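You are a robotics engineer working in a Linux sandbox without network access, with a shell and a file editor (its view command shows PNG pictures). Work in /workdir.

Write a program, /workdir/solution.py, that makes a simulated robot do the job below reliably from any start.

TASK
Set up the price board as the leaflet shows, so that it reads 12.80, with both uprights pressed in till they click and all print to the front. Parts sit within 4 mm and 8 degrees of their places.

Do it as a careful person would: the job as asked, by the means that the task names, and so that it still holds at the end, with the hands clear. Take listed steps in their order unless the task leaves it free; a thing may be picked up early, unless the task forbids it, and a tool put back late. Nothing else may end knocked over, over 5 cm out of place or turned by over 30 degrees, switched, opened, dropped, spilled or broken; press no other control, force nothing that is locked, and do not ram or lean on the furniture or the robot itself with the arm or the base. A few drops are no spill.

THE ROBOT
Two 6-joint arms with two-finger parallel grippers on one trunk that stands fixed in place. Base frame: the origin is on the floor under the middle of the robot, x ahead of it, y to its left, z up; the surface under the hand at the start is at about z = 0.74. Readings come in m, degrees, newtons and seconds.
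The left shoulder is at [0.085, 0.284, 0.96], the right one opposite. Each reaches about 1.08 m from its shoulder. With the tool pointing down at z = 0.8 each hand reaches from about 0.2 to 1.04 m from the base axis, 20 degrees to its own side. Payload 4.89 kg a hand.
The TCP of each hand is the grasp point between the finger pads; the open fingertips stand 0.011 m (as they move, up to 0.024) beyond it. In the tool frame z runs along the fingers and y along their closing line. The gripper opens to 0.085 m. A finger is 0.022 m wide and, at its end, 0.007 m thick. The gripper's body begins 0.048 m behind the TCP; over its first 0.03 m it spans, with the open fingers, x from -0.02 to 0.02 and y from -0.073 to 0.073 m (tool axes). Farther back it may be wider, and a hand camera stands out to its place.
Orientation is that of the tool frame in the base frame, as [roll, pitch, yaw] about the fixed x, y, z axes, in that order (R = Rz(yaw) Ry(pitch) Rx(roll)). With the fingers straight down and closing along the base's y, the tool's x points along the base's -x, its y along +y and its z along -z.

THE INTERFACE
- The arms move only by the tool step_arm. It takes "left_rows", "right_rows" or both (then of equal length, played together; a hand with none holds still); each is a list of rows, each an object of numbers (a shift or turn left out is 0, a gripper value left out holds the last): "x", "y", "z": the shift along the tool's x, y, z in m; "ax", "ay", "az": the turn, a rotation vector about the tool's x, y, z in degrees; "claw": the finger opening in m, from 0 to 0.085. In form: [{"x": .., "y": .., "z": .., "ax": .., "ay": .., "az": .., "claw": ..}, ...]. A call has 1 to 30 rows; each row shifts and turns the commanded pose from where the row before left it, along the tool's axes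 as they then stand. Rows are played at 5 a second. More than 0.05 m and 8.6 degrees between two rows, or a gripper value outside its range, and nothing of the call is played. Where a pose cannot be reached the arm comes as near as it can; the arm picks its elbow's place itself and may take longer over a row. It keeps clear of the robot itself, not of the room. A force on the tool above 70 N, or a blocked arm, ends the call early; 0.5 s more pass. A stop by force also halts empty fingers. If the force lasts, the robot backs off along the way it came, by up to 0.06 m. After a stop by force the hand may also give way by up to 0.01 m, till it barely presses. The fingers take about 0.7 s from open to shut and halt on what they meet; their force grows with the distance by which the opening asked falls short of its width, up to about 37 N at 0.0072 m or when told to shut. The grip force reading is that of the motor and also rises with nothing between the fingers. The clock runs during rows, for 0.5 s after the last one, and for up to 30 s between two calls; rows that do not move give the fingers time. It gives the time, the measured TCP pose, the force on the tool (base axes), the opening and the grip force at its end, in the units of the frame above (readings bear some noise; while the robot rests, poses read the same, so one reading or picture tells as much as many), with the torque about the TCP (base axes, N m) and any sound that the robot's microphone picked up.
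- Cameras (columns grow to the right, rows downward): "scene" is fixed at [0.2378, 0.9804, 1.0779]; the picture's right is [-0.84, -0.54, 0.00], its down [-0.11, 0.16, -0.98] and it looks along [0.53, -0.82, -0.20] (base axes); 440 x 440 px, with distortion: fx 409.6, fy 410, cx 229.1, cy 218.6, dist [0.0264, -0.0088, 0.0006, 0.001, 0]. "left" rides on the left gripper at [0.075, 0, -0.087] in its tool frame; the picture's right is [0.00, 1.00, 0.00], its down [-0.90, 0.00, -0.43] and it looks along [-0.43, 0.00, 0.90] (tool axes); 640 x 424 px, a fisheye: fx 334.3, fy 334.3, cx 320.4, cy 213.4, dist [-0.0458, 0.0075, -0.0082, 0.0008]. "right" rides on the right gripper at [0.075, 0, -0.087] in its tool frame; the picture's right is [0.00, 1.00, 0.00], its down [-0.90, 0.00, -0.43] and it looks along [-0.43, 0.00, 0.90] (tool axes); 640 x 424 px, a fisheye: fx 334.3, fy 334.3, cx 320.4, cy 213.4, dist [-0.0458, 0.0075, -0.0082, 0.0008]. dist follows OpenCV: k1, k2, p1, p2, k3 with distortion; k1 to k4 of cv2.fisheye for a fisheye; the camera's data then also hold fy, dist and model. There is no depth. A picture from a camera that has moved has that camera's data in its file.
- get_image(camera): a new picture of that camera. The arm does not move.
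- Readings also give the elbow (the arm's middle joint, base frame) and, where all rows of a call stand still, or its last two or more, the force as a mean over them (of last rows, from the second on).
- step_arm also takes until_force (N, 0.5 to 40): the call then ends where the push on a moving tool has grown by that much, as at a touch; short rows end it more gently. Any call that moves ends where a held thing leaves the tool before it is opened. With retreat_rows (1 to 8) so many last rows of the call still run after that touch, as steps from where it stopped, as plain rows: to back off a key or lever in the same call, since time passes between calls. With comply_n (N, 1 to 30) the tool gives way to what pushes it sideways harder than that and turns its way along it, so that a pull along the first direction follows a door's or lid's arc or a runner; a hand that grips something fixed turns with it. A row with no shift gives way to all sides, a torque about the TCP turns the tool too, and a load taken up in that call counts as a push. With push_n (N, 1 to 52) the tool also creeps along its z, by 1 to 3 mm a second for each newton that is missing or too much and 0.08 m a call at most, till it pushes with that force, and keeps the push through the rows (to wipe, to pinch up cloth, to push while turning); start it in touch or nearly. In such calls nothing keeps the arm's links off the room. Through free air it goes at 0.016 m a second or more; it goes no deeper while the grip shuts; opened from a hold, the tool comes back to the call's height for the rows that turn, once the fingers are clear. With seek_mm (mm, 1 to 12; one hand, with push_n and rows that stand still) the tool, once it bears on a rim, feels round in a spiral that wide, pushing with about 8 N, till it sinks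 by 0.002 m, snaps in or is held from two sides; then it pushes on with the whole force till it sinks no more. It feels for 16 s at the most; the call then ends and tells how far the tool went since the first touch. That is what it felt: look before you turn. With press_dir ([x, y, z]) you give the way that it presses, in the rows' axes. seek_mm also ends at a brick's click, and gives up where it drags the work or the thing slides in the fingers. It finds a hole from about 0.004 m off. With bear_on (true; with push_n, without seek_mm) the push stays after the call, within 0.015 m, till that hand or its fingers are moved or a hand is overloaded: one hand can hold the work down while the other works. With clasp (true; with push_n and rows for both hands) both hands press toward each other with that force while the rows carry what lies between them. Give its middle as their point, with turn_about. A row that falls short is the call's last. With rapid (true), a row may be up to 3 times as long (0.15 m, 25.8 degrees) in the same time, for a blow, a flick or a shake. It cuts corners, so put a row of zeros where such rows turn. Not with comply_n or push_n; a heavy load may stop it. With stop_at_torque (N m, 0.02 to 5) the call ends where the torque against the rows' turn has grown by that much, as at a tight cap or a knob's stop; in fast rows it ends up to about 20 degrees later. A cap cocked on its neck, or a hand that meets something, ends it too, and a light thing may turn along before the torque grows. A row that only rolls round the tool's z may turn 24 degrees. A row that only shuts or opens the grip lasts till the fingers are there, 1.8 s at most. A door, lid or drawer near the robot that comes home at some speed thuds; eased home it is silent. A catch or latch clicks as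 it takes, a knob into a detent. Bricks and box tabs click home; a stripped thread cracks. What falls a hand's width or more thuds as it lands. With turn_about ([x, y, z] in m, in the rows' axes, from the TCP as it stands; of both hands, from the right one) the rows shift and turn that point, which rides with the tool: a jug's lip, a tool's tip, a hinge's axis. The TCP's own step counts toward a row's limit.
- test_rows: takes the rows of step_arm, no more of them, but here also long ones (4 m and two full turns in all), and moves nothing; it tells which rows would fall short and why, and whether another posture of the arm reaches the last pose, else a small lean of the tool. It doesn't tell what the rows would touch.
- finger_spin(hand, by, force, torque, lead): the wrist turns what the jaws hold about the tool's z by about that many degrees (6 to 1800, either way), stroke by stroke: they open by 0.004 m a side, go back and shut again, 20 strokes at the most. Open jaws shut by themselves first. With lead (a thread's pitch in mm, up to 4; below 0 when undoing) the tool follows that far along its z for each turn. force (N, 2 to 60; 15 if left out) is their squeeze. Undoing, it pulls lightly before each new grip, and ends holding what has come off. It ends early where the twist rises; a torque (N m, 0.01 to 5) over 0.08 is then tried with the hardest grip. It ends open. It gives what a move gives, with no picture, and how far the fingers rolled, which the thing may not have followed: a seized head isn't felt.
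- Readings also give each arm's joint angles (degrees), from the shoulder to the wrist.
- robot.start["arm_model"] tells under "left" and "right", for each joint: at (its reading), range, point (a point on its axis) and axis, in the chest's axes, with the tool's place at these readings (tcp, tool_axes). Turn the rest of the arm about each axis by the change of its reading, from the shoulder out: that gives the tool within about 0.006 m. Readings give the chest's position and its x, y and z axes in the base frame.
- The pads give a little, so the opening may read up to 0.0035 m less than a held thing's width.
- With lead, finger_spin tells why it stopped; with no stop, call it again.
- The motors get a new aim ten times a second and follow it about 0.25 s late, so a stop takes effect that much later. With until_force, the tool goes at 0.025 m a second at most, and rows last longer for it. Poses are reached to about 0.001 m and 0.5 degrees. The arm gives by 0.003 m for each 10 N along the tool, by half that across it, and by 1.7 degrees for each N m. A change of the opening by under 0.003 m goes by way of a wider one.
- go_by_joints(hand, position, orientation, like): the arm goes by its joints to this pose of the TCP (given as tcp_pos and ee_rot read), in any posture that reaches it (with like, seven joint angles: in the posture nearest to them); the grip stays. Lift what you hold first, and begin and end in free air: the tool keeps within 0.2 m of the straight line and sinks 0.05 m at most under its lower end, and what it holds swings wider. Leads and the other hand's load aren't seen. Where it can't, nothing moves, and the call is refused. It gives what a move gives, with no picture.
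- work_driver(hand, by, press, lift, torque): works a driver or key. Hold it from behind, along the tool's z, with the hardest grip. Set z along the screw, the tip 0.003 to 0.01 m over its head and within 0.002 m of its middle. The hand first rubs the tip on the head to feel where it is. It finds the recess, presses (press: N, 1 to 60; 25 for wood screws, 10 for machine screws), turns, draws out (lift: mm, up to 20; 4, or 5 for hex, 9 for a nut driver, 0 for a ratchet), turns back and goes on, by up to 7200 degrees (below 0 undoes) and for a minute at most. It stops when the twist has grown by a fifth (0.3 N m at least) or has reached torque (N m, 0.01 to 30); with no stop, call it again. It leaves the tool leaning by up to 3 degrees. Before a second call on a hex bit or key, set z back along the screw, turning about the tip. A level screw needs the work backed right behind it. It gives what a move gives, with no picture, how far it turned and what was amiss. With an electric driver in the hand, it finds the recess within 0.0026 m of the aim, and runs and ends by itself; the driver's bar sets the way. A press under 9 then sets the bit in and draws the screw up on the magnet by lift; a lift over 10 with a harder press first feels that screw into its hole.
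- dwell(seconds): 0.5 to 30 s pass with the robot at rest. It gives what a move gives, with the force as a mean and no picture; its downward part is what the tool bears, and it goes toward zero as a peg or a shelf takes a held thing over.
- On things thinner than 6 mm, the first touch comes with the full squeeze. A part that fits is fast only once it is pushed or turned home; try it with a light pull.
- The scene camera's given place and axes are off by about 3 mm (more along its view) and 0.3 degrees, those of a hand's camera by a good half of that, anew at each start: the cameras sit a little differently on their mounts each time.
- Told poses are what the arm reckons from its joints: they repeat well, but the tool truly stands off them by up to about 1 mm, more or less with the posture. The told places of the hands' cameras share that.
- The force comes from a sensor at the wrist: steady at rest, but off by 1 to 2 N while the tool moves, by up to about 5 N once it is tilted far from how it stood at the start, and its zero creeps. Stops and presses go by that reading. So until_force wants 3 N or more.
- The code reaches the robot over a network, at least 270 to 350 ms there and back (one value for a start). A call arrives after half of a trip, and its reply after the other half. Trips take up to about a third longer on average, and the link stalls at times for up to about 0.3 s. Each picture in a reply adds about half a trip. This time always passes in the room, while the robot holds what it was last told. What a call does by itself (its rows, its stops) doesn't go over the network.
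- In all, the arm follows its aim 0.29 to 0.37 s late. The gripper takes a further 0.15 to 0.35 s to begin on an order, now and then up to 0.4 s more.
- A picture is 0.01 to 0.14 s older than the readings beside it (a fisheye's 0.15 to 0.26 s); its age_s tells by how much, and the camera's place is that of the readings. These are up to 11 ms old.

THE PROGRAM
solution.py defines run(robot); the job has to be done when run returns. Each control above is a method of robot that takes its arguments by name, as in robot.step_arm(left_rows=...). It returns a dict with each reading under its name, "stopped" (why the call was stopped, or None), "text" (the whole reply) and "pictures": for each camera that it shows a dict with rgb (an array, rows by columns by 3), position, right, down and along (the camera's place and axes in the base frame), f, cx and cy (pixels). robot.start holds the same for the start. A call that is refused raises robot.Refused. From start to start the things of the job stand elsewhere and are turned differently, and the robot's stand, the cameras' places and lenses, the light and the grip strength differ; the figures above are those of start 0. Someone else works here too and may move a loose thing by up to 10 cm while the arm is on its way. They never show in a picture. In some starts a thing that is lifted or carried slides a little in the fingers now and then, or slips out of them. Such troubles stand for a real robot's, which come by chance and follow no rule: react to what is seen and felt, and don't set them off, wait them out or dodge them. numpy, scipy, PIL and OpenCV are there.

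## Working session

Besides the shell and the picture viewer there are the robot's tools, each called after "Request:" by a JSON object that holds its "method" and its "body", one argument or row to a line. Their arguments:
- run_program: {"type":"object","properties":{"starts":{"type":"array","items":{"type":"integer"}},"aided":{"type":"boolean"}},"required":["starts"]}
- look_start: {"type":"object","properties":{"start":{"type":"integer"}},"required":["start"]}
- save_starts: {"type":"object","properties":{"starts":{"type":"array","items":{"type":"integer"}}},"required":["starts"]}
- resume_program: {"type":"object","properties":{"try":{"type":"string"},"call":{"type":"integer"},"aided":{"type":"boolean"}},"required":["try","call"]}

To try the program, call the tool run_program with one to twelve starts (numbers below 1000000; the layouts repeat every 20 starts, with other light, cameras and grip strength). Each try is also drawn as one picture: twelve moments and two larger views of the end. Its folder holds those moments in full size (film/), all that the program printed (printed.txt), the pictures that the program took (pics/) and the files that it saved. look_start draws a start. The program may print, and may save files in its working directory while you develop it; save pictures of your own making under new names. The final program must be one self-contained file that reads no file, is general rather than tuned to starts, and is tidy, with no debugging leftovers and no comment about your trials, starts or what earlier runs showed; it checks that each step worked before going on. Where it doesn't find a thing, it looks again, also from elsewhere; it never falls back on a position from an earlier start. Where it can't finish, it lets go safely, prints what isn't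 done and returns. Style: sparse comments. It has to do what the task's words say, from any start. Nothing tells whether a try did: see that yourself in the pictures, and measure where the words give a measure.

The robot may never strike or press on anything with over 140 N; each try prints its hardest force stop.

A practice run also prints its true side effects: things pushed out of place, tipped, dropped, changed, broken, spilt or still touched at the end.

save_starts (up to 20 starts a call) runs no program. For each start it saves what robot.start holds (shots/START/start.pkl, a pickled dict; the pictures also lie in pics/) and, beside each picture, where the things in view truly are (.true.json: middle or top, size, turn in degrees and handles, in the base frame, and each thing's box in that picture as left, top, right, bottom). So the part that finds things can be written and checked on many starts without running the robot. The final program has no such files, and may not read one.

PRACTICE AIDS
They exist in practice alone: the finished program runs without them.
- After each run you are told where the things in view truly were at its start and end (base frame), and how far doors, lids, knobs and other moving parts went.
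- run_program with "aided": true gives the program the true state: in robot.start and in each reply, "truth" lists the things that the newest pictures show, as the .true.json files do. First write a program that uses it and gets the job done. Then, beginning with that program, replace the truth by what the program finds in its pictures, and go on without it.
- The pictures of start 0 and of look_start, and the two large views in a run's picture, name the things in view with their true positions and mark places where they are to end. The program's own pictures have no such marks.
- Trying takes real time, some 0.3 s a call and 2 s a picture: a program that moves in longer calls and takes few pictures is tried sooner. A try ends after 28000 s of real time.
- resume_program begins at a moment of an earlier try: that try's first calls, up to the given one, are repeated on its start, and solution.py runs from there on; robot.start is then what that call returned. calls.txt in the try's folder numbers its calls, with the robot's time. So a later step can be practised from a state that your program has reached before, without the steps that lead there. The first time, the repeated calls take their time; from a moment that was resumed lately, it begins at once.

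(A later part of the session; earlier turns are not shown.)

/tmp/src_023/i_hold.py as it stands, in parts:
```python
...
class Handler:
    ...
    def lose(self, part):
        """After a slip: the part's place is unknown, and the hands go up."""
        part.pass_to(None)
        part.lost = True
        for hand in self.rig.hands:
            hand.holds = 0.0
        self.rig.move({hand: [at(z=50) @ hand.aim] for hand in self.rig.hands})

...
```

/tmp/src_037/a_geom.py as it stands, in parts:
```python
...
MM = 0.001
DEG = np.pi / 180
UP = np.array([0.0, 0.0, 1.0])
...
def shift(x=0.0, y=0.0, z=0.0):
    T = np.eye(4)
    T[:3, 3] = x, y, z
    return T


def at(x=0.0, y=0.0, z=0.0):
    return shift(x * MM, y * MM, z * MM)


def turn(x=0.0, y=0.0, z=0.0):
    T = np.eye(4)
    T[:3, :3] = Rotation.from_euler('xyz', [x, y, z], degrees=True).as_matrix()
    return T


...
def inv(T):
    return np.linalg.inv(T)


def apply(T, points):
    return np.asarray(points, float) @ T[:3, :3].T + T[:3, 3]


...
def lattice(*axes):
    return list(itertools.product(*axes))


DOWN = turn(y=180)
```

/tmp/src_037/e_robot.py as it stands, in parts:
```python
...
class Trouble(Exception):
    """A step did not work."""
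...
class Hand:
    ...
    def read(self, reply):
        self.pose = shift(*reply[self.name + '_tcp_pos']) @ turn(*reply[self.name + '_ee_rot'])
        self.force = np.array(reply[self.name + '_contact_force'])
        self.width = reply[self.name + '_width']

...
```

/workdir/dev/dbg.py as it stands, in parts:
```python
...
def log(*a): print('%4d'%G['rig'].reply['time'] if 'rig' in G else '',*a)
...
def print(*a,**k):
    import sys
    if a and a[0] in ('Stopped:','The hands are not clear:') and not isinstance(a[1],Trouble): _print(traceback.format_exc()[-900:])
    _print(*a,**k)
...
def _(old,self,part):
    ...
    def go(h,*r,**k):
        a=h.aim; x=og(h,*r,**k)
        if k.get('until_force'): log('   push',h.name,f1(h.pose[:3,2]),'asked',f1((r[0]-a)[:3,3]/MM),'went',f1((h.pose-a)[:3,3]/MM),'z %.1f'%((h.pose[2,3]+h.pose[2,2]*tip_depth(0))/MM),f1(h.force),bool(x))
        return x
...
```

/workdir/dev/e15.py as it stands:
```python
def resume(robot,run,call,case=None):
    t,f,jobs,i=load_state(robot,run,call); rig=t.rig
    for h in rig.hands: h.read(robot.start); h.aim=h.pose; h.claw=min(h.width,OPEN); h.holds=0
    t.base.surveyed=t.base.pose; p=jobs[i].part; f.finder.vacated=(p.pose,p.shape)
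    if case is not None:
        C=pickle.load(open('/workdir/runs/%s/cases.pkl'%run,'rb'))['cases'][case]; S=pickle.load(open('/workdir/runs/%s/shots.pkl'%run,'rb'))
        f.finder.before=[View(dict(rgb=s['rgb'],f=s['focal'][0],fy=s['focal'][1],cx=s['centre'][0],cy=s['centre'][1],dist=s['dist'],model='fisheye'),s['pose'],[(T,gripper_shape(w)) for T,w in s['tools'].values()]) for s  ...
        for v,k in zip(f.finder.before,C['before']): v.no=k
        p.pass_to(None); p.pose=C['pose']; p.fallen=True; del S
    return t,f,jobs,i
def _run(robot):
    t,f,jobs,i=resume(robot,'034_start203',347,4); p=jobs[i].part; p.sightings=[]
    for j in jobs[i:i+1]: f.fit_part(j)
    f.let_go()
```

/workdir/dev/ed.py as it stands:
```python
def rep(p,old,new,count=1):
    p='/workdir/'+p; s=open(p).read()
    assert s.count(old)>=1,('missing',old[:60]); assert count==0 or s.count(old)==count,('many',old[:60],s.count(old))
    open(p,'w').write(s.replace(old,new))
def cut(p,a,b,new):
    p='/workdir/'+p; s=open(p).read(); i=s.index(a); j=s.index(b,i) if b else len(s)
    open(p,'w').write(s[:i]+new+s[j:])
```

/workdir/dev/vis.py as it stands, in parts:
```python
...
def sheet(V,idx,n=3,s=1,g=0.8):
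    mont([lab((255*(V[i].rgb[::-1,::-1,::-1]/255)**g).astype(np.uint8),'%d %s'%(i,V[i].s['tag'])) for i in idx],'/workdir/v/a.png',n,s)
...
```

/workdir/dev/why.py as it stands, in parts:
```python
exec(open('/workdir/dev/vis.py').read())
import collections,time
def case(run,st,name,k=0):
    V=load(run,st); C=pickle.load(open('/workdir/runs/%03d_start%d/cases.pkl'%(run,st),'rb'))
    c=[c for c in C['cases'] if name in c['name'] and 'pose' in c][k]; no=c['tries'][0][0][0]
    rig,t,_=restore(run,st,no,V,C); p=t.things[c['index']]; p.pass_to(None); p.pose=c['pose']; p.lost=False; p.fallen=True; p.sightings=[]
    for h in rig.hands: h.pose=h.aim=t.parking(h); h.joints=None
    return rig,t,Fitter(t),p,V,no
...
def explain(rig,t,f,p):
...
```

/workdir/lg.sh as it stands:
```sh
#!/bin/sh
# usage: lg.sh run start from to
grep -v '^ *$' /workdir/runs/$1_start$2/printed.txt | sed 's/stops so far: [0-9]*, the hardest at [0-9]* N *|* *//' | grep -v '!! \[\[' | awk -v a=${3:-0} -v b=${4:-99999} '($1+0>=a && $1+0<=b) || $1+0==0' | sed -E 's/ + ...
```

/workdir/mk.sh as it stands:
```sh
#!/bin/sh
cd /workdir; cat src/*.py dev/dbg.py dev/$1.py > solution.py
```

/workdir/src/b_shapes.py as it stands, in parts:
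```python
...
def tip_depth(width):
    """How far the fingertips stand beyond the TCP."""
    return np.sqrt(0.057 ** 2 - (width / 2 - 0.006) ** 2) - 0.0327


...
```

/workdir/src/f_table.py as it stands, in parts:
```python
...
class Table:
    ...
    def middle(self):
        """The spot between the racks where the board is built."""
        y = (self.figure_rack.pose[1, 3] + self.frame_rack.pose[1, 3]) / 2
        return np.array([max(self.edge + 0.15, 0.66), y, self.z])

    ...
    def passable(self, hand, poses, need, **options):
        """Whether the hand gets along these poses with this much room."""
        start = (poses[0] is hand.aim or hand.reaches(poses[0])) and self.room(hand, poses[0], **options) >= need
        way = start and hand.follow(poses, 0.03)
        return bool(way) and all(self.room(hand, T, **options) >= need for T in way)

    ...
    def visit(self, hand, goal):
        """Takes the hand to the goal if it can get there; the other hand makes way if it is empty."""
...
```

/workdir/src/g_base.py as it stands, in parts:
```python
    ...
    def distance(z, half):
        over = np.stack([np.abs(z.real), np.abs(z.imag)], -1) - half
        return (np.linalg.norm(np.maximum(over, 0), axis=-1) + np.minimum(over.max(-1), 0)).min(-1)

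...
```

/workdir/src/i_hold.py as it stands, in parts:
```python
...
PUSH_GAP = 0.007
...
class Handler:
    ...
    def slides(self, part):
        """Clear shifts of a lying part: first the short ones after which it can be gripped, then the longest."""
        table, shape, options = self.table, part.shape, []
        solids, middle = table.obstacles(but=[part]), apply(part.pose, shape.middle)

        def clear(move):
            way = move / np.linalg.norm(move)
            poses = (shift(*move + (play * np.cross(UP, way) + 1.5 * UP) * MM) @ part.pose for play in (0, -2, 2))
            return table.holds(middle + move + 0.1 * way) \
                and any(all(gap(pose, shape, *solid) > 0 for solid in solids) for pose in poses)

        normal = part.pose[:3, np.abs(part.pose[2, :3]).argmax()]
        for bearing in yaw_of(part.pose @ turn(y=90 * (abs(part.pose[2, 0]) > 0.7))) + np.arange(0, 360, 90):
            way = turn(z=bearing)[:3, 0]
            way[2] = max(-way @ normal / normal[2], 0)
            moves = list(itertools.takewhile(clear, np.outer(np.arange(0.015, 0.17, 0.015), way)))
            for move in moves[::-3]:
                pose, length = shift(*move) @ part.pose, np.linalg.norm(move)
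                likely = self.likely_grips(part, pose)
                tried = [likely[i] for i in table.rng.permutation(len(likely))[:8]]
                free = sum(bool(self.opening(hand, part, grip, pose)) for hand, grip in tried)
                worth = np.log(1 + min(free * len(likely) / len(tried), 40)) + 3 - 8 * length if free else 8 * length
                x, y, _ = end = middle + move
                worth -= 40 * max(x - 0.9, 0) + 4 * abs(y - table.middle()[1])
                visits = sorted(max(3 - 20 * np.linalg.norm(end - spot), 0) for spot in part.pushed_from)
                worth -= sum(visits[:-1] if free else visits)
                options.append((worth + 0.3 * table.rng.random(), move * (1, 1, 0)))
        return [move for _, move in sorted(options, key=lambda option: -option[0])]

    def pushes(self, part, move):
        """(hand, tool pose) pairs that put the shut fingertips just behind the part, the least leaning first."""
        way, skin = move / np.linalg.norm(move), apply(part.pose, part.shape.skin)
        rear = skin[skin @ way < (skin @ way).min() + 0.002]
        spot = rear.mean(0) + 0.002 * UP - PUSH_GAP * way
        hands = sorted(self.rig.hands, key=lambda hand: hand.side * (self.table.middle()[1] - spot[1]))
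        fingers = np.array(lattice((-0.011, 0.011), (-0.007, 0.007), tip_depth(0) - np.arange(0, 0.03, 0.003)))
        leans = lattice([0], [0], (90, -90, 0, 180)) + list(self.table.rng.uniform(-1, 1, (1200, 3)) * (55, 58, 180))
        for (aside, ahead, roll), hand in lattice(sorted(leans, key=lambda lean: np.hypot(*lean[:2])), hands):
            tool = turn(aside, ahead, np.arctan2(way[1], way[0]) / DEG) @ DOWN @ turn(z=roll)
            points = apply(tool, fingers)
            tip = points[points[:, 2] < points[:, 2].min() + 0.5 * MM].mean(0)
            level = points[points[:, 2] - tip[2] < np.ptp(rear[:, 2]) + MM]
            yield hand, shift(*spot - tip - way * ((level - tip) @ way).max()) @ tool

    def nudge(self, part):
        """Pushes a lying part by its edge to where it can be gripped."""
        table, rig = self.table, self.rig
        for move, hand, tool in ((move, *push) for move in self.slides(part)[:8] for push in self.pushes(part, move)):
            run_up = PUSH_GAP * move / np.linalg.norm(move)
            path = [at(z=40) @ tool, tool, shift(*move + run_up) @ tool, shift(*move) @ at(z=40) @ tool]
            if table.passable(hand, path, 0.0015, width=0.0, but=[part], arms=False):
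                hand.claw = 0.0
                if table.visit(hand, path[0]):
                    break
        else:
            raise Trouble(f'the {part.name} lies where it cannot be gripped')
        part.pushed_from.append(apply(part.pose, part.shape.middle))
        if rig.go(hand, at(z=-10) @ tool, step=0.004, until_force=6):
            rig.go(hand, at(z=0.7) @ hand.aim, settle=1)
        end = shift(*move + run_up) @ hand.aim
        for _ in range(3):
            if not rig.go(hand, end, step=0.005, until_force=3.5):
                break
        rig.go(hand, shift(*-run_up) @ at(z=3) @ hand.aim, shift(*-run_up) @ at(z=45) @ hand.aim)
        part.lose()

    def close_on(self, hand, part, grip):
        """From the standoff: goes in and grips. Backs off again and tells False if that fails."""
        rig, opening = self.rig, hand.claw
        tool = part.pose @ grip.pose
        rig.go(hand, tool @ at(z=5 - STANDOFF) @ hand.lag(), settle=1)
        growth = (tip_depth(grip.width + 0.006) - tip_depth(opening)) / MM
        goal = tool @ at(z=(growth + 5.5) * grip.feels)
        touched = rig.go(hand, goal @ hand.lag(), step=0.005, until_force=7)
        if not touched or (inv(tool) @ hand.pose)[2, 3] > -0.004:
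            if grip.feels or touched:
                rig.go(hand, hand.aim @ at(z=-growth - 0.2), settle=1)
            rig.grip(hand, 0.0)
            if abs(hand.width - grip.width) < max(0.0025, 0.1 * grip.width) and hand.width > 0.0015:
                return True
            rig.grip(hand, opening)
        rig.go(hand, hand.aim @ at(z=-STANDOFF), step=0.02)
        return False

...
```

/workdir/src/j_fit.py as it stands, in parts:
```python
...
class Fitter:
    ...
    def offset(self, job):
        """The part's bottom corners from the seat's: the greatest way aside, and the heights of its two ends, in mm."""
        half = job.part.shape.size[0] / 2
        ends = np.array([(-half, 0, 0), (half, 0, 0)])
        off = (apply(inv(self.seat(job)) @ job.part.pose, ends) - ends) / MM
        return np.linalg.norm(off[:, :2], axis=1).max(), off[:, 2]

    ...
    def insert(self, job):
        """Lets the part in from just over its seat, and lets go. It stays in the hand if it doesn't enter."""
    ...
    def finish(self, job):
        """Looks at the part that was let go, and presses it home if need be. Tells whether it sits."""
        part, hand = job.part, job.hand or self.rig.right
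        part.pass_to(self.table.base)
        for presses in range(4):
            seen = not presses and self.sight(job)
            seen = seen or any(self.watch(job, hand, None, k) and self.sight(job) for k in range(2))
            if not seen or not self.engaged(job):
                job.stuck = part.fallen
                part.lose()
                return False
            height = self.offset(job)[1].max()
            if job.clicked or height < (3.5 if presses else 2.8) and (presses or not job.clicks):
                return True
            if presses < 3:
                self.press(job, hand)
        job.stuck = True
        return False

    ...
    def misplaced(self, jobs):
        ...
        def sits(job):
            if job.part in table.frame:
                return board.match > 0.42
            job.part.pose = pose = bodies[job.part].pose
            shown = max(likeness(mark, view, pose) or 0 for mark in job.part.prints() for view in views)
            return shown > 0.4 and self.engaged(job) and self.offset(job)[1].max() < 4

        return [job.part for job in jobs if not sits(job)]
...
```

```bash
cd /workdir && cat > /tmp/e1.py <<'EOF'
import sys; sys.path.insert(0,'/workdir/dev')
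from ed import rep, cut
P='/workdir/src/i_hold.py'
rep(P,"""            moves = list(itertools.takewhile(clear, np.outer(np.arange(0.015, 0.17, 0.015), way)))
""","""            lengths = np.arange(0.015, 0.04 if way[2] > 0.1 else 0.17, 0.015)
            moves = list(itertools.takewhile(clear, np.outer(lengths, way)))
""")
cut(P,"    def pushes(self, part, move):","    def close_on(self",'''    def pushes(self, part, move):
        """(hand, tool pose, run-up) with the shut fingertips just behind the part, the least leaning first.
        Last come those with the fingertips on top of it, which have no run-up."""
        way, skin = move / np.linalg.norm(move), apply(part.pose, part.shape.skin)
        rear = skin[skin @ way < (skin @ way).min() + 0.002]
        spot = rear.mean(0) + 0.002 * UP - PUSH_GAP * way
        hands = sorted(self.rig.hands, key=lambda hand: hand.side * (self.table.middle()[1] - spot[1]))
        fingers = np.array(lattice((-0.011, 0.011), (-0.007, 0.007), tip_depth(0) - np.arange(0, 0.03, 0.003)))
        leans = lattice([0], [0], (90, -90, 0, 180)) + list(self.table.rng.uniform(-1, 1, (1200, 3)) * (55, 58, 180))
        tools = [turn(aside, ahead, np.arctan2(way[1], way[0]) / DEG) @ DOWN @ turn(z=roll)
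                 for aside, ahead, roll in sorted(leans, key=lambda lean: np.hypot(*lean[:2]))]
        plumb = apply(part.pose, part.shape.middle) + np.outer(np.arange(0, 0.03, MM), UP)
        top = plumb[part.shape.distance(apply(inv(part.pose), plumb)) < MM][-1:]
        for (target, run_up), tool, hand in lattice([(spot, PUSH_GAP)], tools, hands) \\
                + lattice([(point, 0) for point in top], tools[:200], hands):
            points = apply(tool, fingers)
            tip = points[points[:, 2] < points[:, 2].min() + 0.5 * MM].mean(0)
            level = points[points[:, 2] - tip[2] < np.ptp(rear[:, 2]) + MM]
            yield hand, shift(*target - tip - way * ((level - tip) @ way).max() * bool(run_up)) @ tool, run_up * way

    def nudge(self, part):
        """Pushes a lying part by its edge, or draws it by its top, to where it can be gripped."""
        table, rig = self.table, self.rig
        options = ((move, *push) for move in self.slides(part)[:8] for push in self.pushes(part, move))
        for move, hand, tool, run_up in options:
            path = [at(z=40) @ tool, tool, shift(*move + run_up) @ tool, shift(*move) @ at(z=40) @ tool]
            if table.passable(hand, path, 0.0015, width=0.0, but=[part], arms=False):
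                hand.claw = 0.0
                if table.visit(hand, path[0]):
                    break
        else:
            raise Trouble(f'the {part.name} lies where it cannot be gripped')
        part.pushed_from.append(apply(part.pose, part.shape.middle))
        touched = rig.go(hand, at(z=-10) @ tool, step=0.004, until_force=6)
        if run_up.any():
            rig.go(hand, at(z=0.7 * bool(touched)) @ hand.aim, settle=1)
            end = shift(*move + run_up) @ hand.aim
            for _ in range(3):
                if not rig.go(hand, end, step=0.005, until_force=3.5):
                    break
        elif touched:
            rig.go(hand, shift(*move) @ hand.aim, step=0.002, push_n=5, press_dir=list(-hand.aim[2, :3]))
        rig.go(hand, shift(*-run_up) @ at(z=3) @ hand.aim, shift(*-run_up) @ at(z=45) @ hand.aim)
        part.lose()

''')
EOF
cat dev/ed.py; python3 /tmp/e1.py; sed -n '/def pushes/,/def close_on/p' src/i_hold.py | head -60; cat dev/why.py; grep -n "def lattice" -A4 src/a_geom.py
```

```text
def rep(p,old,new,count=1):
    p='/workdir/'+p; s=open(p).read()
    assert s.count(old)>=1,('missing',old[:60]); assert count==0 or s.count(old)==count,('many',old[:60],s.count(old))
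    open(p,'w').write(s.replace(old,new))
def cut(p,a,b,new):
    p='/workdir/'+p; s=open(p).read(); i=s.index(a); j=s.index(b,i) if b else len(s)
    open(p,'w').write(s[:i]+new+s[j:])
    def pushes(self, part, move):
        """(hand, tool pose) pairs that put the shut fingertips just behind the part, the least leaning first."""
        way, skin = move / np.linalg.norm(move), apply(part.pose, part.shape.skin)
        rear = skin[skin @ way < (skin @ way).min() + 0.002]
        spot = rear.mean(0) + 0.002 * UP - PUSH_GAP * way
        hands = sorted(self.rig.hands, key=lambda hand: hand.side * (self.table.middle()[1] - spot[1]))
        fingers = np.array(lattice((-0.011, 0.011), (-0.007, 0.007), tip_depth(0) - np.arange(0, 0.03, 0.003)))
        leans = lattice([0], [0], (90, -90, 0, 180)) + list(self.table.rng.uniform(-1, 1, (1200, 3)) * (55, 58, 180))
        for (aside, ahead, roll), hand in lattice(sorted(leans, key=lambda lean: np.hypot(*lean[:2])), hands):
            tool = turn(aside, ahead, np.arctan2(way[1], way[0]) / DEG) @ DOWN @ turn(z=roll)
            points = apply(tool, fingers)
            tip = points[points[:, 2] < points[:, 2].min() + 0.5 * MM].mean(0)
            level = points[points[:, 2] - tip[2] < np.ptp(rear[:, 2]) + MM]
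            yield hand, shift(*spot - tip - way * ((level - tip) @ way).max()) @ tool

    def nudge(self, part):
        """Pushes a lying part by its edge to where it can be gripped."""
        table, rig = self.table, self.rig
        for move, hand, tool in ((move, *push) for move in self.slides(part)[:8] for push in self.pushes(part, move)):
            run_up = PUSH_GAP * move / np.linalg.norm(move)
            path = [at(z=40) @ tool, tool, shift(*move + run_up) @ tool, shift(*move) @ at(z=40) @ tool]
            if table.passable(hand, path, 0.0015, width=0.0, but=[part], arms=False):
                hand.claw = 0.0
                if table.visit(hand, path[0]):
                    break
        else:
            raise Trouble(f'the {part.name} lies where it cannot be gripped')
        part.pushed_from.append(apply(part.pose, part.shape.middle))
        if rig.go(hand, at(z=-10) @ tool, step=0.004, until_force=6):
            rig.go(hand, at(z=0.7) @ hand.aim, settle=1)
        end = shift(*move + run_up) @ hand.aim
        for _ in range(3):
            if not rig.go(hand, end, step=0.005, until_force=3.5):
                break
        rig.go(hand, shift(*-run_up) @ at(z=3) @ hand.aim, shift(*-run_up) @ at(z=45) @ hand.aim)
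        part.lose()

    def close_on(self, hand, part, grip):
exec(open('/workdir/dev/vis.py').read())
import collections,time
def case(run,st,name,k=0):
    V=load(run,st); C=pickle.load(open('/workdir/runs/%03d_start%d/cases.pkl'%(run,st),'rb'))
    c=[c for c in C['cases'] if name in c['name'] and 'pose' in c][k]; no=c['tries'][0][0][0]
    rig,t,_=restore(run,st,no,V,C); p=t.things[c['index']]; p.pass_to(None); p.pose=c['pose']; p.lost=False; p.fallen=True; p.sightings=[]
    for h in rig.hands: h.pose=h.aim=t.parking(h); h.joints=None
    return rig,t,Fitter(t),p,V,no
def culprit(t,hand,pose,width,but):
    g=gripper_shape(width); w=hand.wrist(pose); names=[x.name for x in t.known() if x not in but]+['rim','rim','leaflet']
    r={'table':apply(pose,g.skin)[:,2].min()-t.z}
    for n,(T,s) in zip(names,t.obstacles(but=but)):
        r[n]=min(r.get(n,1),gap(pose,g,T,s)); r['wrist-'+n]=min(r.get('wrist-'+n,1),s.distance(apply(inv(T),w)).min()-WRIST_RADIUS)
    n=min(r,key=r.get); return n,r[n]
def explain(rig,t,f,p):
    L=f.handler.likely_grips(p,p.pose); cnt=collections.Counter()
    for h,g in L:
        tool=p.pose@g.pose@at(z=-1.5*g.feels); w=min(g.width+0.007,OPEN)
        way=h.follow([tool,tool@at(z=-STANDOFF),tool,at(z=45)@tool],0.03)
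        if not way: cnt[h.name,'follow']+=1; continue
        n,r=min((culprit(t,h,T,w,[p]) for T in [tool]+way),key=lambda x:x[1]); cnt[h.name,n if r<0.0015 else 'ok']+=1
    print(p.name,apply(p.pose,p.shape.middle)/MM,len(L),dict(cnt))
    moves=f.handler.slides(p); print(' slides',[(m[:2]/MM).round().tolist() for m in moves])
    for m in moves[:3]:
        cnt=collections.Counter()
        for h,tool in itertools.islice(f.handler.pushes(p,m),0,2400,6):
            cnt['reach' if not h.reaches(tool) else (lambda n,r:n if r<0.0015 else 'ok')(*culprit(t,h,tool,0,[p]))]+=1
        print('  ',(m[:2]/MM).round(),dict(cnt))
81:def lattice(*axes):
82-    return list(itertools.product(*axes))
83-
84-
85-DOWN = turn(y=180)Traceback (most recent call last):
  File "/tmp/e1.py", line 4, in <module>
    rep(P,"""            moves = list(itertools.takewhile(clear, np.outer(np.arange(0.015, 0.17, 0.015), way)))
    ~~~^^^^^^^^^^^^^^^^^^^^^^^^^^^^^^^^^^^^^^^^^^^^^^^^^^^^^^^^^^^^^^^^^^^^^^^^^^^^^^^^^^^^^^^^^^^^^^^^^^^^^^^^
    ""","""            lengths = np.arange(0.015, 0.04 if way[2] > 0.1 else 0.17, 0.015)
    ^^^^^^^^^^^^^^^^^^^^^^^^^^^^^^^^^^^^^^^^^^^^^^^^^^^^^^^^^^^^^^^^^^^^^^^^^^^^^^^^^^^^
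                moves = list(itertools.takewhile(clear, np.outer(lengths, way)))
                ^^^^^^^^^^^^^^^^^^^^^^^^^^^^^^^^^^^^^^^^^^^^^^^^^^^^^^^^^^^^^^^^
    """)
    ^^^^
  File "/workdir/dev/ed.py", line 2, in rep
    p='/workdir/'+p; s=open(p).read()
                       ~~~~^^^
FileNotFoundError: [Errno 2] No such file or directory: '/workdir//workdir/src/i_hold.py'
```

```bash
cd /workdir && cat > /tmp/e1.py <<'EOF'
import sys; sys.path.insert(0,'/workdir/dev')
from ed import rep, cut
P='src/i_hold.py'
rep(P,"""            moves = list(itertools.takewhile(clear, np.outer(np.arange(0.015, 0.17, 0.015), way)))
""","""            lengths = np.arange(0.015, 0.04 if way[2] > 0.1 else 0.17, 0.015)
            moves = list(itertools.takewhile(clear, np.outer(lengths, way)))
""")
cut(P,"    def pushes(self, part, move):","    def close_on(self",'''    def pushes(self, part, move):
        """(hand, tool pose, run-up) with the shut fingertips just behind the part, the least leaning first.
        After them come those with the fingertips on top of it, which have no run-up."""
        way, skin = move / np.linalg.norm(move), apply(part.pose, part.shape.skin)
        rear = skin[skin @ way < (skin @ way).min() + 0.002]
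        spot = rear.mean(0) + 0.002 * UP - PUSH_GAP * way
        hands = sorted(self.rig.hands, key=lambda hand: hand.side * (self.table.middle()[1] - spot[1]))
        fingers = np.array(lattice((-0.011, 0.011), (-0.007, 0.007), tip_depth(0) - np.arange(0, 0.03, 0.003)))
        leans = lattice([0], [0], (90, -90, 0, 180)) + list(self.table.rng.uniform(-1, 1, (1200, 3)) * (55, 58, 180))
        tools = [turn(aside, ahead, np.arctan2(way[1], way[0]) / DEG) @ DOWN @ turn(z=roll)
                 for aside, ahead, roll in sorted(leans, key=lambda lean: np.hypot(*lean[:2]))]
        for tool, hand in lattice(tools, hands):
            points = apply(tool, fingers)
            tip = points[points[:, 2] < points[:, 2].min() + 0.5 * MM].mean(0)
            level = points[points[:, 2] - tip[2] < np.ptp(rear[:, 2]) + MM]
            yield hand, shift(*spot - tip - way * ((level - tip) @ way).max()) @ tool, PUSH_GAP * way
        plumb = apply(part.pose, part.shape.middle) + np.outer(np.arange(0, 0.03, MM), UP)
        inside = plumb[part.shape.distance(apply(inv(part.pose), plumb)) < MM]
        for top, tool, hand in lattice(inside[-1:], tools[:100], hands):
            yield hand, shift(*top) @ tool @ shift(z=-tip_depth(0)), np.zeros(3)

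    def nudge(self, part):
        """Pushes a lying part by its edge, or draws it by its top, to where it can be gripped."""
        table, rig = self.table, self.rig
        options = ((move, *push) for move in self.slides(part)[:8] for push in self.pushes(part, move))
        for move, hand, tool, run_up in options:
            path = [at(z=40) @ tool, tool, shift(*move + run_up) @ tool, shift(*move) @ at(z=40) @ tool]
            if table.passable(hand, path, 0.0015, width=0.0, but=[part], arms=False):
                hand.claw = 0.0
                if table.visit(hand, path[0]):
                    break
        else:
            raise Trouble(f'the {part.name} lies where it cannot be gripped')
        part.pushed_from.append(apply(part.pose, part.shape.middle))
        touched = rig.go(hand, at(z=-10) @ tool, step=0.004, until_force=6)
        if run_up.any():
            if touched:
                rig.go(hand, at(z=0.7) @ hand.aim, settle=1)
            end = shift(*move + run_up) @ hand.aim
            for _ in range(3):
                if not rig.go(hand, end, step=0.005, until_force=3.5):
                    break
        elif touched:
            rig.go(hand, shift(*move) @ hand.aim, step=0.002, push_n=4)
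            hand.aim = hand.pose
        rig.go(hand, shift(*-run_up) @ at(z=3) @ hand.aim, shift(*-run_up) @ at(z=45) @ hand.aim)
        part.lose()

''')
rep('dev/why.py',"for h,tool in itertools.islice","for h,tool,_ in itertools.islice")
rep('dev/dbg.py',"if k.get('until_force'): log('   push'","if k.get('until_force') or k.get('push_n'): log('   push'")
EOF
python3 /tmp/e1.py
cat > /tmp/t.py <<'EOF'
exec(open('/workdir/dev/why.py').read())
rig,t,f,p,V,no=case(38,244,'name',1)
explain(rig,t,f,p)
t0=time.time()
for move in f.handler.slides(p)[:8]:
    for hand,tool,run_up in f.handler.pushes(p,move):
        path = [at(z=40) @ tool, tool, shift(*move + run_up) @ tool, shift(*move) @ at(z=40) @ tool]
        if t.passable(hand, path, 0.0015, width=0.0, but=[p], arms=False):
            print(move/MM,hand.name,tool[:3,2],tool[:3,3]/MM,run_up/MM,time.time()-t0); break
sheet(V,[no,no+1,no+2])
EOF
export OMP_NUM_THREADS=1 OPENBLAS_NUM_THREADS=1; python3 /tmp/t.py; awk 'NR>=300 && NR<=330' runs/038_start244/calls.txt | cut -c1-120
```

```text
name panel [ 719.74 -260.43  761.95] 0 {}
 slides [[29.0, -6.0], [6.0, 29.0], [-3.0, -15.0]]
   [29. -6.] {'offer panel': 290, 'reach': 12, 'wrist-upright': 26, 'top rail': 38, 'frame rack': 27, 'table': 6, 'rim': 1}
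   [ 6. 29.] {'ok': 276, 'reach': 33, 'offer panel': 49, 'frame rack': 23, 'top rail': 9, 'rim': 1, 'table': 9}
   [ -3. -15.] {'ok': 151, 'upright': 83, 'reach': 89, 'offer panel': 42, 'frame rack': 14, 'wrist-upright': 8, 'top rail': 8, 'base': 1, 'unit tile': 4}
[29.48 -5.57  0.  ] right [ 0. -0. -1.] [ 719.74 -260.43  788.93] [0. 0. 0.] 33.4061062335968
[ 5.57 29.48  0.  ] right [ 0.  0. -1.] [ 697.29 -379.32  788.09] [1.3  6.88 0.  ] 33.70209240913391
[ -2.78 -14.74   0.  ] right [-0. -0. -1.] [ 742.19 -141.53  787.77] [-1.3  -6.88  0.  ] 34.106626987457275
300 692.9 s step_arm
301 693.3 s get_image
302 695.0 s step_arm
303 699.1 s step_arm
304 701.0 s step_arm
305 703.2 s step_arm
306 706.5 s step_arm
307 709.4 s step_arm
308 711.2 s step_arm
309 715.2 s step_arm
310 717.1 s step_arm
311 717.5 s get_image
312 718.0 s get_image
313 722.0 s step_arm
314 725.7 s step_arm
315 726.0 s get_image
316 726.5 s get_image
317 748.6 s step_arm
318 749.0 s get_image
319 752.7 s step_arm
320 753.0 s get_image
321 758.7 s step_arm
322 759.1 s get_image
323 792.5 s step_arm
324 796.6 s step_arm
325 799.7 s step_arm
326 801.7 s step_arm
327 805.5 s step_arm
328 810.0 s step_arm
329 810.4 s get_image
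330 810.9 s get_image
```

```bash
cd /workdir && cat > /tmp/e1.py <<'EOF'
import sys; sys.path.insert(0,'/workdir/dev')
from ed import rep, cut
P='src/j_fit.py'
rep(P,"""            height = self.offset(job)[1].max()
            if job.clicked or height < (3.5 if presses else 2.8) and (presses or not job.clicks):
                return True
""","""            low = self.offset(job)[1].max() < 2.8 + 0.7 * presses
            if job.clicked or low and (presses or not job.clicks):
                return True
""")
rep(P,"self.offset(job)[1].max() < 4\n","self.offset(job)[1].max() < 5\n")
EOF
python3 /tmp/e1.py
sed "s/'034_start203',347,4/'038_start244',268,1/" dev/e15.py > dev/e17.py; ./mk.sh e17; tail -5 solution.py; grep -n "def _run" solution.py; tail -8 dev/dbg.py | head -2; cat dev/e7.py
```

```text
    return t,f,jobs,i
def _run(robot):
    t,f,jobs,i=resume(robot,'038_start244',268,1); p=jobs[i].part; p.sightings=[]
    for j in jobs[i:i+1]: f.fit_part(j)
    f.let_go()
2729:def _run(robot):
@wrapm(Table,'confirm')
def _(old,self,thing,views):
```

Request:
{"method": "resume_program", "body": {
  "try": "038_start244",
  "call": 322
}}

```text
start 244: the program ran to its end; ended at 1241 s after 106 calls; force stops 0; side effects: none; picture: runs/039_start244/film.png
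truly, at the start (base frame, m): price board base middle [0.935, 0.018, 0.764], turned 169.0 degrees; figure one tile middle [0.561, 0.273, 0.783], turned -90.0 degrees; figure two tile middle [0.651, 0.339, 0.783], turned -90.0 degrees; figure eight tile middle [0.561, 0.405, 0.783], turned -90.0 degrees; figure zero tile middle [0.651, 0.405, 0.783], turned -90.0 degrees; unit tile middle [0.741, 0.273, 0.783], turned -90.0 degrees; name panel middle [0.748, -0.261, 0.785], turned -101.0 degrees; offer panel middle [0.674, -0.247, 0.768], turned -101.0 degrees; top rail middle [0.612, -0.235, 0.759], turned -101.0 degrees; star flash middle [0.74, 0.339, 0.795], turned -90.0 degrees; grooved upright middle [0.833, -0.226, 0.85], turned -101.0 degrees; grooved upright middle [0.814, -0.324, 0.85], turned -101.0 degrees; figure seven tile middle [0.561, 0.339, 0.783], turned -90.0 degrees; figure four tile middle [0.651, 0.273, 0.783], turned -90.0 degrees; figure rack middle [0.671, 0.339, 0.752], turned -90.0 degrees; frame rack middle [0.718, -0.255, 0.757], turned -101.0 degrees
truly, at the end (base frame, m): price board base middle [0.664, 0.064, 0.764], turned -92.0 degrees; figure one tile middle [0.627, 0.163, 0.789], turned -92.0 degrees; figure two tile middle [0.625, 0.117, 0.789], turned -92.0 degrees; figure eight tile middle [0.624, 0.061, 0.789], turned -92.0 degrees; figure zero tile middle [0.622, 0.015, 0.789], turned -92.0 degrees; unit tile middle [0.621, -0.033, 0.789], turned -92.0 degrees; name panel middle [0.699, 0.062, 0.861], turned -92.0 degrees; offer panel middle [0.673, -0.247, 0.768], turned -101.0 degrees; top rail middle [0.612, -0.235, 0.759], turned -101.0 degrees; star flash middle [0.741, 0.339, 0.795], turned -90.0 degrees;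 grooved upright middle [0.696, -0.049, 0.856], turned -92.0 degrees; grooved upright middle [0.702, 0.175, 0.856], turned -92.0 degrees; figure seven tile middle [0.561, 0.339, 0.783], turned -90.0 degrees; figure four tile middle [0.651, 0.273, 0.783], turned -90.0 degrees; figure rack middle [0.671, 0.339, 0.752], turned -90.0 degrees; frame rack middle [0.718, -0.255, 0.757], turned -101.0 degrees
85/202 na 0.89/77 L0.92  at [-0.5 -0.1 120.6 0.0 -0.1 -0.3]
1211   sight #34 ba 0.80/184 na 0.89/70 L0.91  at [0.6 0.9 99.9 0.7 -0.1 -0.1]
1223   bring -5 True [0.0 0.4 1.1 0.4 -0.0 -0.1]
1228   sight #36 ba 0.80/176 na 0.99/99 L0.93  at [0.2 0.3 1.5 0.5 0.1 0.1]
1240 cpu 221
```

```bash
cd /workdir; ./lg.sh 039 244
```

```text
 759 PART name panel call 0
 777 NUDGE
 805 push right [-0.0 -0.0 -1.0] asked [0.0 0.0 -50.0] went [-0.8 -0.6 -41.4] z 763.5 [-0.3 0.0 0.8] True
 810 push right [-0.0 -0.0 -1.0] asked [29.5 -5.6 0.0] went [28.6 -6.2 4.9] z 768.5 [-1.2 1.0 3.6] False
 863 pin #8 na 0.96/263 region 0.69 0.66 [748.3 -265.7 767.7]
 863 found [748.3 -265.7 767.7] up [-0.0, -1.0, 0.01] 42s
 863 recognise 2 [[0.04, 0.03, 0.04], [], [0.02, 0.03, 0.02], []]
 909 close True right w 74.0/74.0 c z d [0.0 1.0 0.0] [-0.0 -6.1 37.0] world [-0.0 0.0 -1.0] off [-0.0 -0.2 -0.3]
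 912 recognise 2 [[0.04, 0.03, 0.04], [], [0.02, 0.03, 0.02], []]
 930 meet 128 60 [(array([791.4, -34. , 970.7]), array([0.1, -0.6, -0.8])), (array([804.5, -104.4, 881.1]), array([-0.1, 0.9, -0.3]))] 1s
 930 held #12 na 0.95/99 L0.03 [-8.3 4.3 0.4 -1.3 0.3 -0.4]
 930 recognise 0 [[0.04, 0.03, 0.04, 0.03], [0.11], [0.02, 0.03, 0.02, 0.0], [0.86]]
 964 !! stopped in row 23 (right hand): the held thing left the tool [[498.0, 461.0, 1101.0, 85.1], [842.0, 48.0, 878.0, 2.0]]
 964 TROUBLE a part slipped out of the right hand
1022 pin #18 na 0.89/244 region 1.87 1.86 [837. 107.6 750.5]
1022 found [837. 107.6 750.5] up [-0.06, 1.0, -0.02] 47s
1022 recognise 2 [[], [0.02, 0.03, 0.02], [], [0.02, 0.02, 0.02]]
1065 close True left w 74.0/74.0 c z d [0.0 -1.0 0.0] [0.0 6.1 37.0] world [-0.1 0.0 -1.0] off [0.8 -0.1 -1.2]
1070 recognise 2 [[], [0.02, 0.03, 0.02], [], [0.02, 0.02, 0.02]]
1088 meet 128 108 [(array([835.8, -109.3, 906.8]), array([0.2, -0.6, -0.8])), (array([866.4, -212.6, 939. ]), array([-0.2, 0.9, -0.3]))] 1s
1088 held #22 na 0.91/93 L0.06 [1.0 -1.9 0.4 -0.8 -0.0 -0.4]
1088 recognise 0 [[0.06], [0.02, 0.03, 0.02, 0.02], [0.84], [0.02, 0.02, 0.02, 0.03]]
1130 meet 16 1 [(array([637.8, 116.6, 931.2]), array([1. , -0. , -0.2])), (array([658.8, 45.4, 1004. ]), array([-0.2, 0.3, -0.9]))] 1s
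1130 held #24 na 0.93/69 L-1.00 [3.7 -5.9 1.2 -0.3 -0.0 -0.4]
1158 meet 16 0 [(array([739.7, 34.3, 992.8]), array([-0.3, -0.3, -0.9])), (array([647.8, -14.2, 1017. ]), array([1. , -0. , -0.3]))] 1s
1158 held #26 na 0.84/46 L-1.00 [-0.1 0.9 -0.5 -0.0 0.0 -0.1]
1169 close True right w 4.0/4.0 c y d [0.0 0.0 -1.0] [45.0 0.0 67.2] world [1.0 -0.0 -0.3] off [-0.4 0.3 0.1]
1186 sight #28 ba 0.82/191 na 0.88/56 L0.93 MOVED [-5.0 -0.8 0.3 -0.1 0.2 0.0] at [-5.5 -1.6 178.9 -0.1 0.1 -0.0]
1194 sight #30 ba 0.84/203 na 0.87/62 L0.93 at [0.0 0.2 143.9 -0.1 0.0 -0.1]
1204 sight #32 ba 0.85/202 na 0.89/77 L0.92 at [-0.5 -0.1 120.6 0.0 -0.1 -0.3]
1211 sight #34 ba 0.80/184 na 0.89/70 L0.91 at [0.6 0.9 99.9 0.7 -0.1 -0.1]
1223 bring -5 True [0.0 0.4 1.1 0.4 -0.0 -0.1]
1228 sight #36 ba 0.80/176 na 0.99/99 L0.93 at [0.2 0.3 1.5 0.5 0.1 0.1]
1240 cpu 221
```

```bash
cd /workdir && cat src/a_geom.py src/b_shapes.py
```

```text
"""Sets up the price board: tiles 1 2 8 0 and unit, two uprights, two panels, top rail, star."""
import contextlib
import copy
import dataclasses
import functools
import itertools

import cv2
import numpy as np
from scipy.ndimage import gaussian_filter1d
from scipy.optimize import linear_sum_assignment
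from scipy.spatial.distance import cdist
from scipy.spatial.transform import Rotation

MM = 0.001
DEG = np.pi / 180
UP = np.array([0.0, 0.0, 1.0])


# ---------------------------------------------------------------- poses (4 x 4 matrices)

def shift(x=0.0, y=0.0, z=0.0):
    T = np.eye(4)
    T[:3, 3] = x, y, z
    return T


def at(x=0.0, y=0.0, z=0.0):
    return shift(x * MM, y * MM, z * MM)


def turn(x=0.0, y=0.0, z=0.0):
    T = np.eye(4)
    T[:3, :3] = Rotation.from_euler('xyz', [x, y, z], degrees=True).as_matrix()
    return T


def twist(v):
    T = shift(*v[:3])
    T[:3, :3] = Rotation.from_rotvec(v[3:]).as_matrix()
    return T


def untwist(T):
    return np.r_[T[:3, 3], Rotation.from_matrix(T[:3, :3]).as_rotvec()]


def inv(T):
    return np.linalg.inv(T)


def apply(T, points):
    return np.asarray(points, float) @ T[:3, :3].T + T[:3, 3]


def dot(a, b):
    return (a * b).sum(-1)


def yaw_of(T):
    return np.arctan2(T[1, 0], T[0, 0]) / DEG


def wrap(angle, period=360.0):
    return (angle + period / 2) % period - period / 2


def planar(x, y, yaw, z):
    return shift(x, y, z) @ turn(z=yaw)


def flat(T):
    return np.array([T[0, 3], T[1, 3], yaw_of(T)])


def apart(A, B):
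    d = untwist(inv(A) @ B)
    return np.linalg.norm(d[:3]), np.linalg.norm(d[3:]) / DEG


def lattice(*axes):
    return list(itertools.product(*axes))


DOWN = turn(y=180)


# ---------------------------------------------------------------- shapes (mm; x to the right, y to the back, z up)

REDDER, YELLOWER, BLUER, ORANGER = (0.9, -0.6, -0.3), (0.45, 0.35, -0.8), (-0.8, 0.0, 0.8), (0.8, -0.2, -0.6)
DARKER, LIGHTER, ANY = (-0.33,) * 3, (0.33,) * 3, (0, 0, 0)
FAR = 0.06


class Shape:
    """Boxes that hide things, and edges to fit. An edge's tint is how its inner side differs from the outer;
    on an edge between two faces it holds only where one of them is turned away."""

    def __init__(self):
        self.boxes = np.zeros((0, 2, 3))
        self.edges = np.zeros((0, 2, 3))
        self.faces = np.zeros((0, 2, 3))
        self.inward = np.zeros((0, 3))
        self.tints = np.zeros((0, 3))

    def edge(self, a, b, inward=(0, 0, 0), tint=ANY, faces=((0, 0, 0),) * 2):
        self.edges = np.r_[self.edges, [np.array([a, b]) * MM]]
        self.faces = np.r_[self.faces, [faces]]
        self.inward = np.r_[self.inward, [inward]]
        self.tints = np.r_[self.tints, [tint]]
        return self

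    def rect(self, xs, ys, z, tint=ANY):
        for x, side in zip(sorted(xs), (1, -1)):
            self.edge((x, ys[0], z), (x, ys[1], z), (side, 0, 0), tint)
        for y, side in zip(sorted(ys), (1, -1)):
            self.edge((xs[0], y, z), (xs[1], y, z), (0, side, 0), tint)
        return self

    def solid(self, xs, ys, zs):
        self.boxes = np.r_[self.boxes, [np.sort(np.array([xs, ys, zs]), axis=1).T * MM]]
        return self

    def box(self, xs, ys, zs, tint=ANY, foot=True, top=True):
        ends = np.sort(np.array([xs, ys, zs], float), axis=1)
        for axis, i, j in itertools.product(range(3), (0, 1), (0, 1)):
            u, v = (axis + 1) % 3, (axis + 2) % 3
            points = np.zeros((2, 3))
            points[:, axis], points[:, u], points[:, v] = ends[axis], ends[u, i], ends[v, j]
            faces = np.eye(3)[[u, v]] * [[2 * i - 1], [2 * j - 1]]
            if (foot or faces[:, 2].min() >= 0) and (top or faces[:, 2].max() <= 0):
                self.edge(*points, -faces.sum(0), tint, faces)
        return self.solid(xs, ys, zs)

    def add(self, other, offset):
        self.boxes = np.r_[self.boxes, other.boxes + np.multiply(offset, MM)]
        self.edges = np.r_[self.edges, other.edges + np.multiply(offset, MM)]
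        for name in ('faces', 'inward', 'tints'):
            setattr(self, name, np.r_[getattr(self, name), getattr(other, name)])
        return self

    def distance(self, points):
        """Each point's distance from the nearest box, below 0 inside."""
        over = np.maximum(self.boxes[:, 0] - points[..., None, :], points[..., None, :] - self.boxes[:, 1])
        return (np.linalg.norm(np.maximum(over, 0), axis=-1) + np.minimum(over.max(-1), 0)).min(-1)

    def nearest(self, points):
        """The least distance of any of the points, FAR at most."""
        points = points[np.all((points > self.bounds[0] - FAR) & (points < self.bounds[1] + FAR), axis=1)]
        return self.distance(points).min(initial=FAR)

    def skin(self):
        """Points all over the boxes, closer together on the small ones."""
        found = [np.unique(self.edges.reshape(-1, 3), axis=0)]
        for low, high in self.boxes:
            spacing = np.clip(np.median(high - low) / 4, 0.006, 0.02)
            points = np.array(lattice(*[np.linspace(a, b, 2 + int((b - a) / spacing)) for a, b in zip(low, high)]))
            found.append(points[((points == low) | (points == high)).any(1)])
        return np.vstack(found)

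    def bounds(self):
        points = np.vstack([self.boxes.reshape(-1, 3), self.edges.reshape(-1, 3)])
        return np.array([points.min(0), points.max(0)])

    @property
    def middle(self):
        return self.bounds.mean(0)

    @property
    def size(self):
        return self.bounds[1] - self.bounds[0]

    def patches(self, size):
        """Middles, outward normals and areas of patches that cover the boxes."""
        found = []
        for box, axis, side in itertools.product(self.boxes, range(3), (0, 1)):
            counts = np.where(np.arange(3) == axis, 1, np.ceil((box[1] - box[0]) / size)).astype(int)
            steps = (box[1] - box[0]) / counts
            middles = box[0] + (np.array(list(np.ndindex(*counts))) + 0.5) * steps
            middles[:, axis] = box[side, axis]
            found += [(*m, *np.eye(3)[axis] * (2 * side - 1), steps.prod() / steps[axis]) for m in middles]
        found = np.array(found)
        return found[:, :3], found[:, 3:6], found[:, 6]

    def hides(self, eye, points):
        if not len(self.boxes) or not len(points):
            return np.zeros(len(points), bool)
        way = points - eye
        way[np.abs(way) < 1e-9] = 1e-9
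        t = (self.boxes + np.array([[0.02], [-0.02]]) * MM - eye) / way[:, None, None, :]
        enter, leave = t.min(2).max(2), t.max(2).min(2)
        return ((enter < leave) & (enter < 1) & (enter > 0)).any(1)


def gap(A, a, B, b):
    """The distance between the shapes a and b at the poses A and B, FAR at most."""
    T = inv(B) @ A
    if np.linalg.norm(apply(T, a.middle) - b.middle) > (np.linalg.norm(a.size) + np.linalg.norm(b.size)) / 2 + FAR:
        return FAR
    least = b.nearest(apply(T, a.skin))
    return least if least == FAR else min(least, a.nearest(apply(inv(T), b.skin)))


def span(middle, size):
    return middle - size / 2, middle + size / 2


def tip_depth(width):
    """How far the fingertips stand beyond the TCP."""
    return np.sqrt(0.057 ** 2 - (width / 2 - 0.006) ** 2) - 0.0327


def sag(tool, pose, shape):
    """How far a held part could slide down and still be in the fingers."""
    return np.clip(apply(pose, shape.skin)[:, 2].max() - apply(tool, (0, 0, 0.024))[2], 0, 0.11)


@functools.lru_cache(None)
def gripper_shape(width):
    half, tip = width / MM / 2, tip_depth(width) / MM
    s = Shape().solid((-39, 39), (-44, 44), (-250, -92)).solid((-22, 22), (-74, 74), (-100, -47))
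    s.solid((38, 95), (-20, 20), (-125, -81)).solid((-56, -30), (-17, 17), (-122, -81))
    for side in (-1, 1):
        s.solid((-11.5, 11.5), (side * half, side * (half + 9)), (tip - 22, tip + 0.5))
        s.solid((-11.5, 11.5), (side * half, side * (half + 15)), (tip - 45, tip - 12))
        s.solid((-20, 20), (side * (half * 0.6 + 1), side * (half + 36)), (-50, tip - 36))
    return s


def open_fingers_shape():
    s = Shape()
    for k in (-1, 1):
        s.edge((10.6, k * 44.45, -26.6), (10.6, k * 44.45, 10.1), (0, k, 0), LIGHTER)
        s.edge((10.6, k * 49.7, -26.6), (10.6, k * 49.7, -2), (0, -k, 0), LIGHTER)
        s.edge((10.6, k * 44.45, -26.6), (10.6, k * 49.7, -26.6), (0, 0, 1), LIGHTER)
        s.edge((10.6, k * 42.6, 10.1), (10.6, k * 49.7, 10.1), (0, 0, -1), DARKER)
        s.edge((10.6, k * 42.6, 10.1), (-10.6, k * 42.6, 10.1), (0, 0, -1), DARKER)
        s.edge((-10.6, k * 42.6, 10.1), (-10.6, k * 42.6, -26.6), (0, k, 0), DARKER)
    return s


PLATE_TOP, STRIP_Y, STRIP_TOP = 14, -40, 34
SLOTS = (-98.2, -52.1, 4.1, 50.2, 98.2)
SOCKET_X, SOCKET_Y, SOCKET_TOP, GROOVE_FOOT = 112.2, 35.4, 42, 68
RACK_PLACES = [(x, y) for y in (-110.3, -20.3, 69.7) for x in (-66, 0, 66)]
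LEAFLET_SLOPE = turn(x=-30)


def base_shape():
    s = Shape().solid(span(0, 266), span(0, 126), (0, PLATE_TOP - 0.5)).rect(span(0, 270), span(0, 129.8), 11.5, DARKER)
    s.box(span(0, 250.5), span(STRIP_Y, 18.2), (PLATE_TOP, STRIP_TOP), REDDER)
    s.box(span(-24, 9.1), span(STRIP_Y, 4.1), (STRIP_TOP, 48), YELLOWER, foot=False)
    for x in SLOTS:
        s.rect(span(x, 43.6), span(STRIP_Y, 7), STRIP_TOP, DARKER)
    for x in (-SOCKET_X, SOCKET_X):
        s.box(span(x, 36), span(SOCKET_Y, 30), (PLATE_TOP, SOCKET_TOP), foot=False)
        s.rect(span(x, 24.6), span(SOCKET_Y, 18.3), SOCKET_TOP, DARKER)
    return s


def plate_shape(width, height, tint):
    return Shape().box(span(0, width), span(0, 4), (0, height), tint)


def upright_shape():
    s = Shape().box(span(0, 20), span(0, 14), (2, 198), top=False)
    for k in (-1, 1):
        s.edge((-8.7, 6.7 * k, 199), (8.7, 6.7 * k, 199), faces=((0, k, 0), (0, 0, 1)))
        for y in (-2.3, 2.3):
            s.edge((10 * k, y, GROOVE_FOOT), (10 * k, y, 188), (0, -y, 0), DARKER, ((k, 0, 0), (-k, 0, 0)))
    return s


def rail_shape():
    return Shape().box(span(0, 256), span(0, 24), (0, 22)).rect(span(0, 28.6), span(0, 6.5), 22, DARKER)


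def star_shape():
    s = Shape().box(span(0, 24), span(0, 3), (0, 24), ORANGER, top=False)
    s.solid(span(0, 48), span(0, 3), (30, 82)).solid(span(0, 69), span(0, 3), span(56, 4))
    rim = [np.array([r * np.cos(k * np.pi / 14), 0, r * np.sin(k * np.pi / 14)])
           for k, r in zip(range(-4, 19), itertools.cycle((35.5, 30)))]
    for a, b in zip(rim, rim[1:]):
        inward = np.cross((0, -1, 0), b - a)
        s.edge(a + (0, 0, 56), b + (0, 0, 56), inward / np.linalg.norm(inward), ORANGER)
    return s


def figure_rack_shape():
    s = Shape().rect(span(0, 220), span(0, 280), 8).solid(span(0, 216), span(0, 276), (0, 6))
    for x, y in RACK_PLACES[1::3]:
        s.box(span(x, 188), span(y, 17), (8, 24), foot=False)
    return s


def frame_rack_shape():
    s = Shape().rect(span(0, 280), span(0, 290), 8, BLUER).solid(span(0, 276), span(0, 286), (0, 7))
    s.box(span(0, 160), span(107, 32), (8, 34), foot=False)
    for x, y in itertools.product((-70, 70), (-45, 30)):
        s.solid(span(x, 22), span(y, 16), (8, 22))
    return s


def rim_shape(width, depth):
    s = Shape()
    for k in (-1, 1):
        s.solid(span(k * (width / 2 - 2), 3), span(0, depth - 1), (0, 11))
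        s.solid(span(0, width - 1), span(k * (depth / 2 - 2), 3), (0, 11))
    return s


def on_leaflet(points):
    """Points on the leaflet's sloping face, from the middle of its foot."""
    return apply(LEAFLET_SLOPE, [(x, 0, z) for x, z in points])


def leaflet_shape():
    s = Shape()
    for xs, zs, tint in (((-210, 210), (3, 305), LIGHTER), ((31, 172), (16, 83), DARKER)):
        corners = on_leaflet(lattice(xs, zs))
        for i, j in ((0, 1), (1, 3), (3, 2), (2, 0)):
            inward = 2 * corners.mean(0) - corners[i] - corners[j]
            s.edge(corners[i], corners[j], inward / np.linalg.norm(inward), tint)
    return s


def arc(x, z, radius_x, radius_z, first=0, last=360):
    return [(x + radius_x * np.cos(a), z + radius_z * np.sin(a)) for a in np.linspace(first, last, 24) * DEG]


STROKES = {'0': [arc(0, 42, 11, 17.5)],
           '1': [[(-7, 52), (3, 59), (3, 25)]],
           '2': [arc(0, 50, 10, 9.5, 165, -30) + [(-10, 26), (11, 26)]],
           '4': [[(6, 25), (6, 59), (-11, 35), (13, 35)]],
           '7': [[(-11, 58), (11, 58), (-3, 25)]],
           '8': [arc(0, 51, 9.5, 8.5), arc(0, 34.5, 11, 10)]}

BASE, FIGURE_RACK, FRAME_RACK, LEAFLET = base_shape(), figure_rack_shape(), frame_rack_shape(), leaflet_shape()
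TILE, UNIT = plate_shape(40, 66, YELLOWER), plate_shape(40, 66, ANY)
NAME_PANEL, OFFER_PANEL = plate_shape(214, 74, ANY), plate_shape(214, 40, REDDER)
UPRIGHT, RAIL, STAR = upright_shape(), rail_shape(), star_shape()
FIGURE_RIM, FRAME_RIM = rim_shape(220, 280), rim_shape(280, 290)
LEAFLET_ZONE = Shape().solid(span(0, 432), (-8, 170), (0, 315))


@dataclasses.dataclass
class Mark:
    """Print or a recess that tells which way a part is turned: points on a face, and their log colours.
    A shiny groove has no colours of its own; it shows as a streak."""
    points: np.ndarray
    normal: np.ndarray
    shades: np.ndarray = None


def face_points(middle, size):
    return np.array(lattice(*[np.linspace(*span(m, s), 1 + int(s / 1.2)) for m, s in zip(middle, size)])) * MM


def recess(middle, size, patch_middle, patch_size, normal):
    """A dark hollow, looked for in a patch that lies well inside the face."""
    points = face_points(patch_middle, patch_size)
    inside = np.all(np.abs(points / MM - middle) <= np.divide(size, 2) + 0.01, axis=1)
    return Mark(points, normal, np.outer(inside, [-0.3] * 3))


MARKS = {UPRIGHT: [Mark(face_points((10 * k, 0, 162), (0, 8.5, 48)), np.array((k, 0, 0))) for k in (-1, 1)],
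         RAIL: [recess((0, 0, 22), (28.6, 6.5, 0), (0, 0, 22), (42, 14, 0), UP)]
         + [recess((SOCKET_X * k, 0, 0), (22, 16, 0), (104 * k, 0, 0), (30, 10, 0), -UP) for k in (-1, 1)]}


def turnings(shape):
    """The ways in which a part may be turned with the same outline."""
    ways = {UPRIGHT: [turn(), turn(x=180)], RAIL: [turn(x=a) for a in (0, 90, 180, 270)], STAR: [turn(), turn(z=180)]}
    return [shift(*shape.middle) @ way @ shift(*-shape.middle)
            for way in ways.get(shape, [turn(), turn(x=180), turn(y=180), turn(z=180)])]
```

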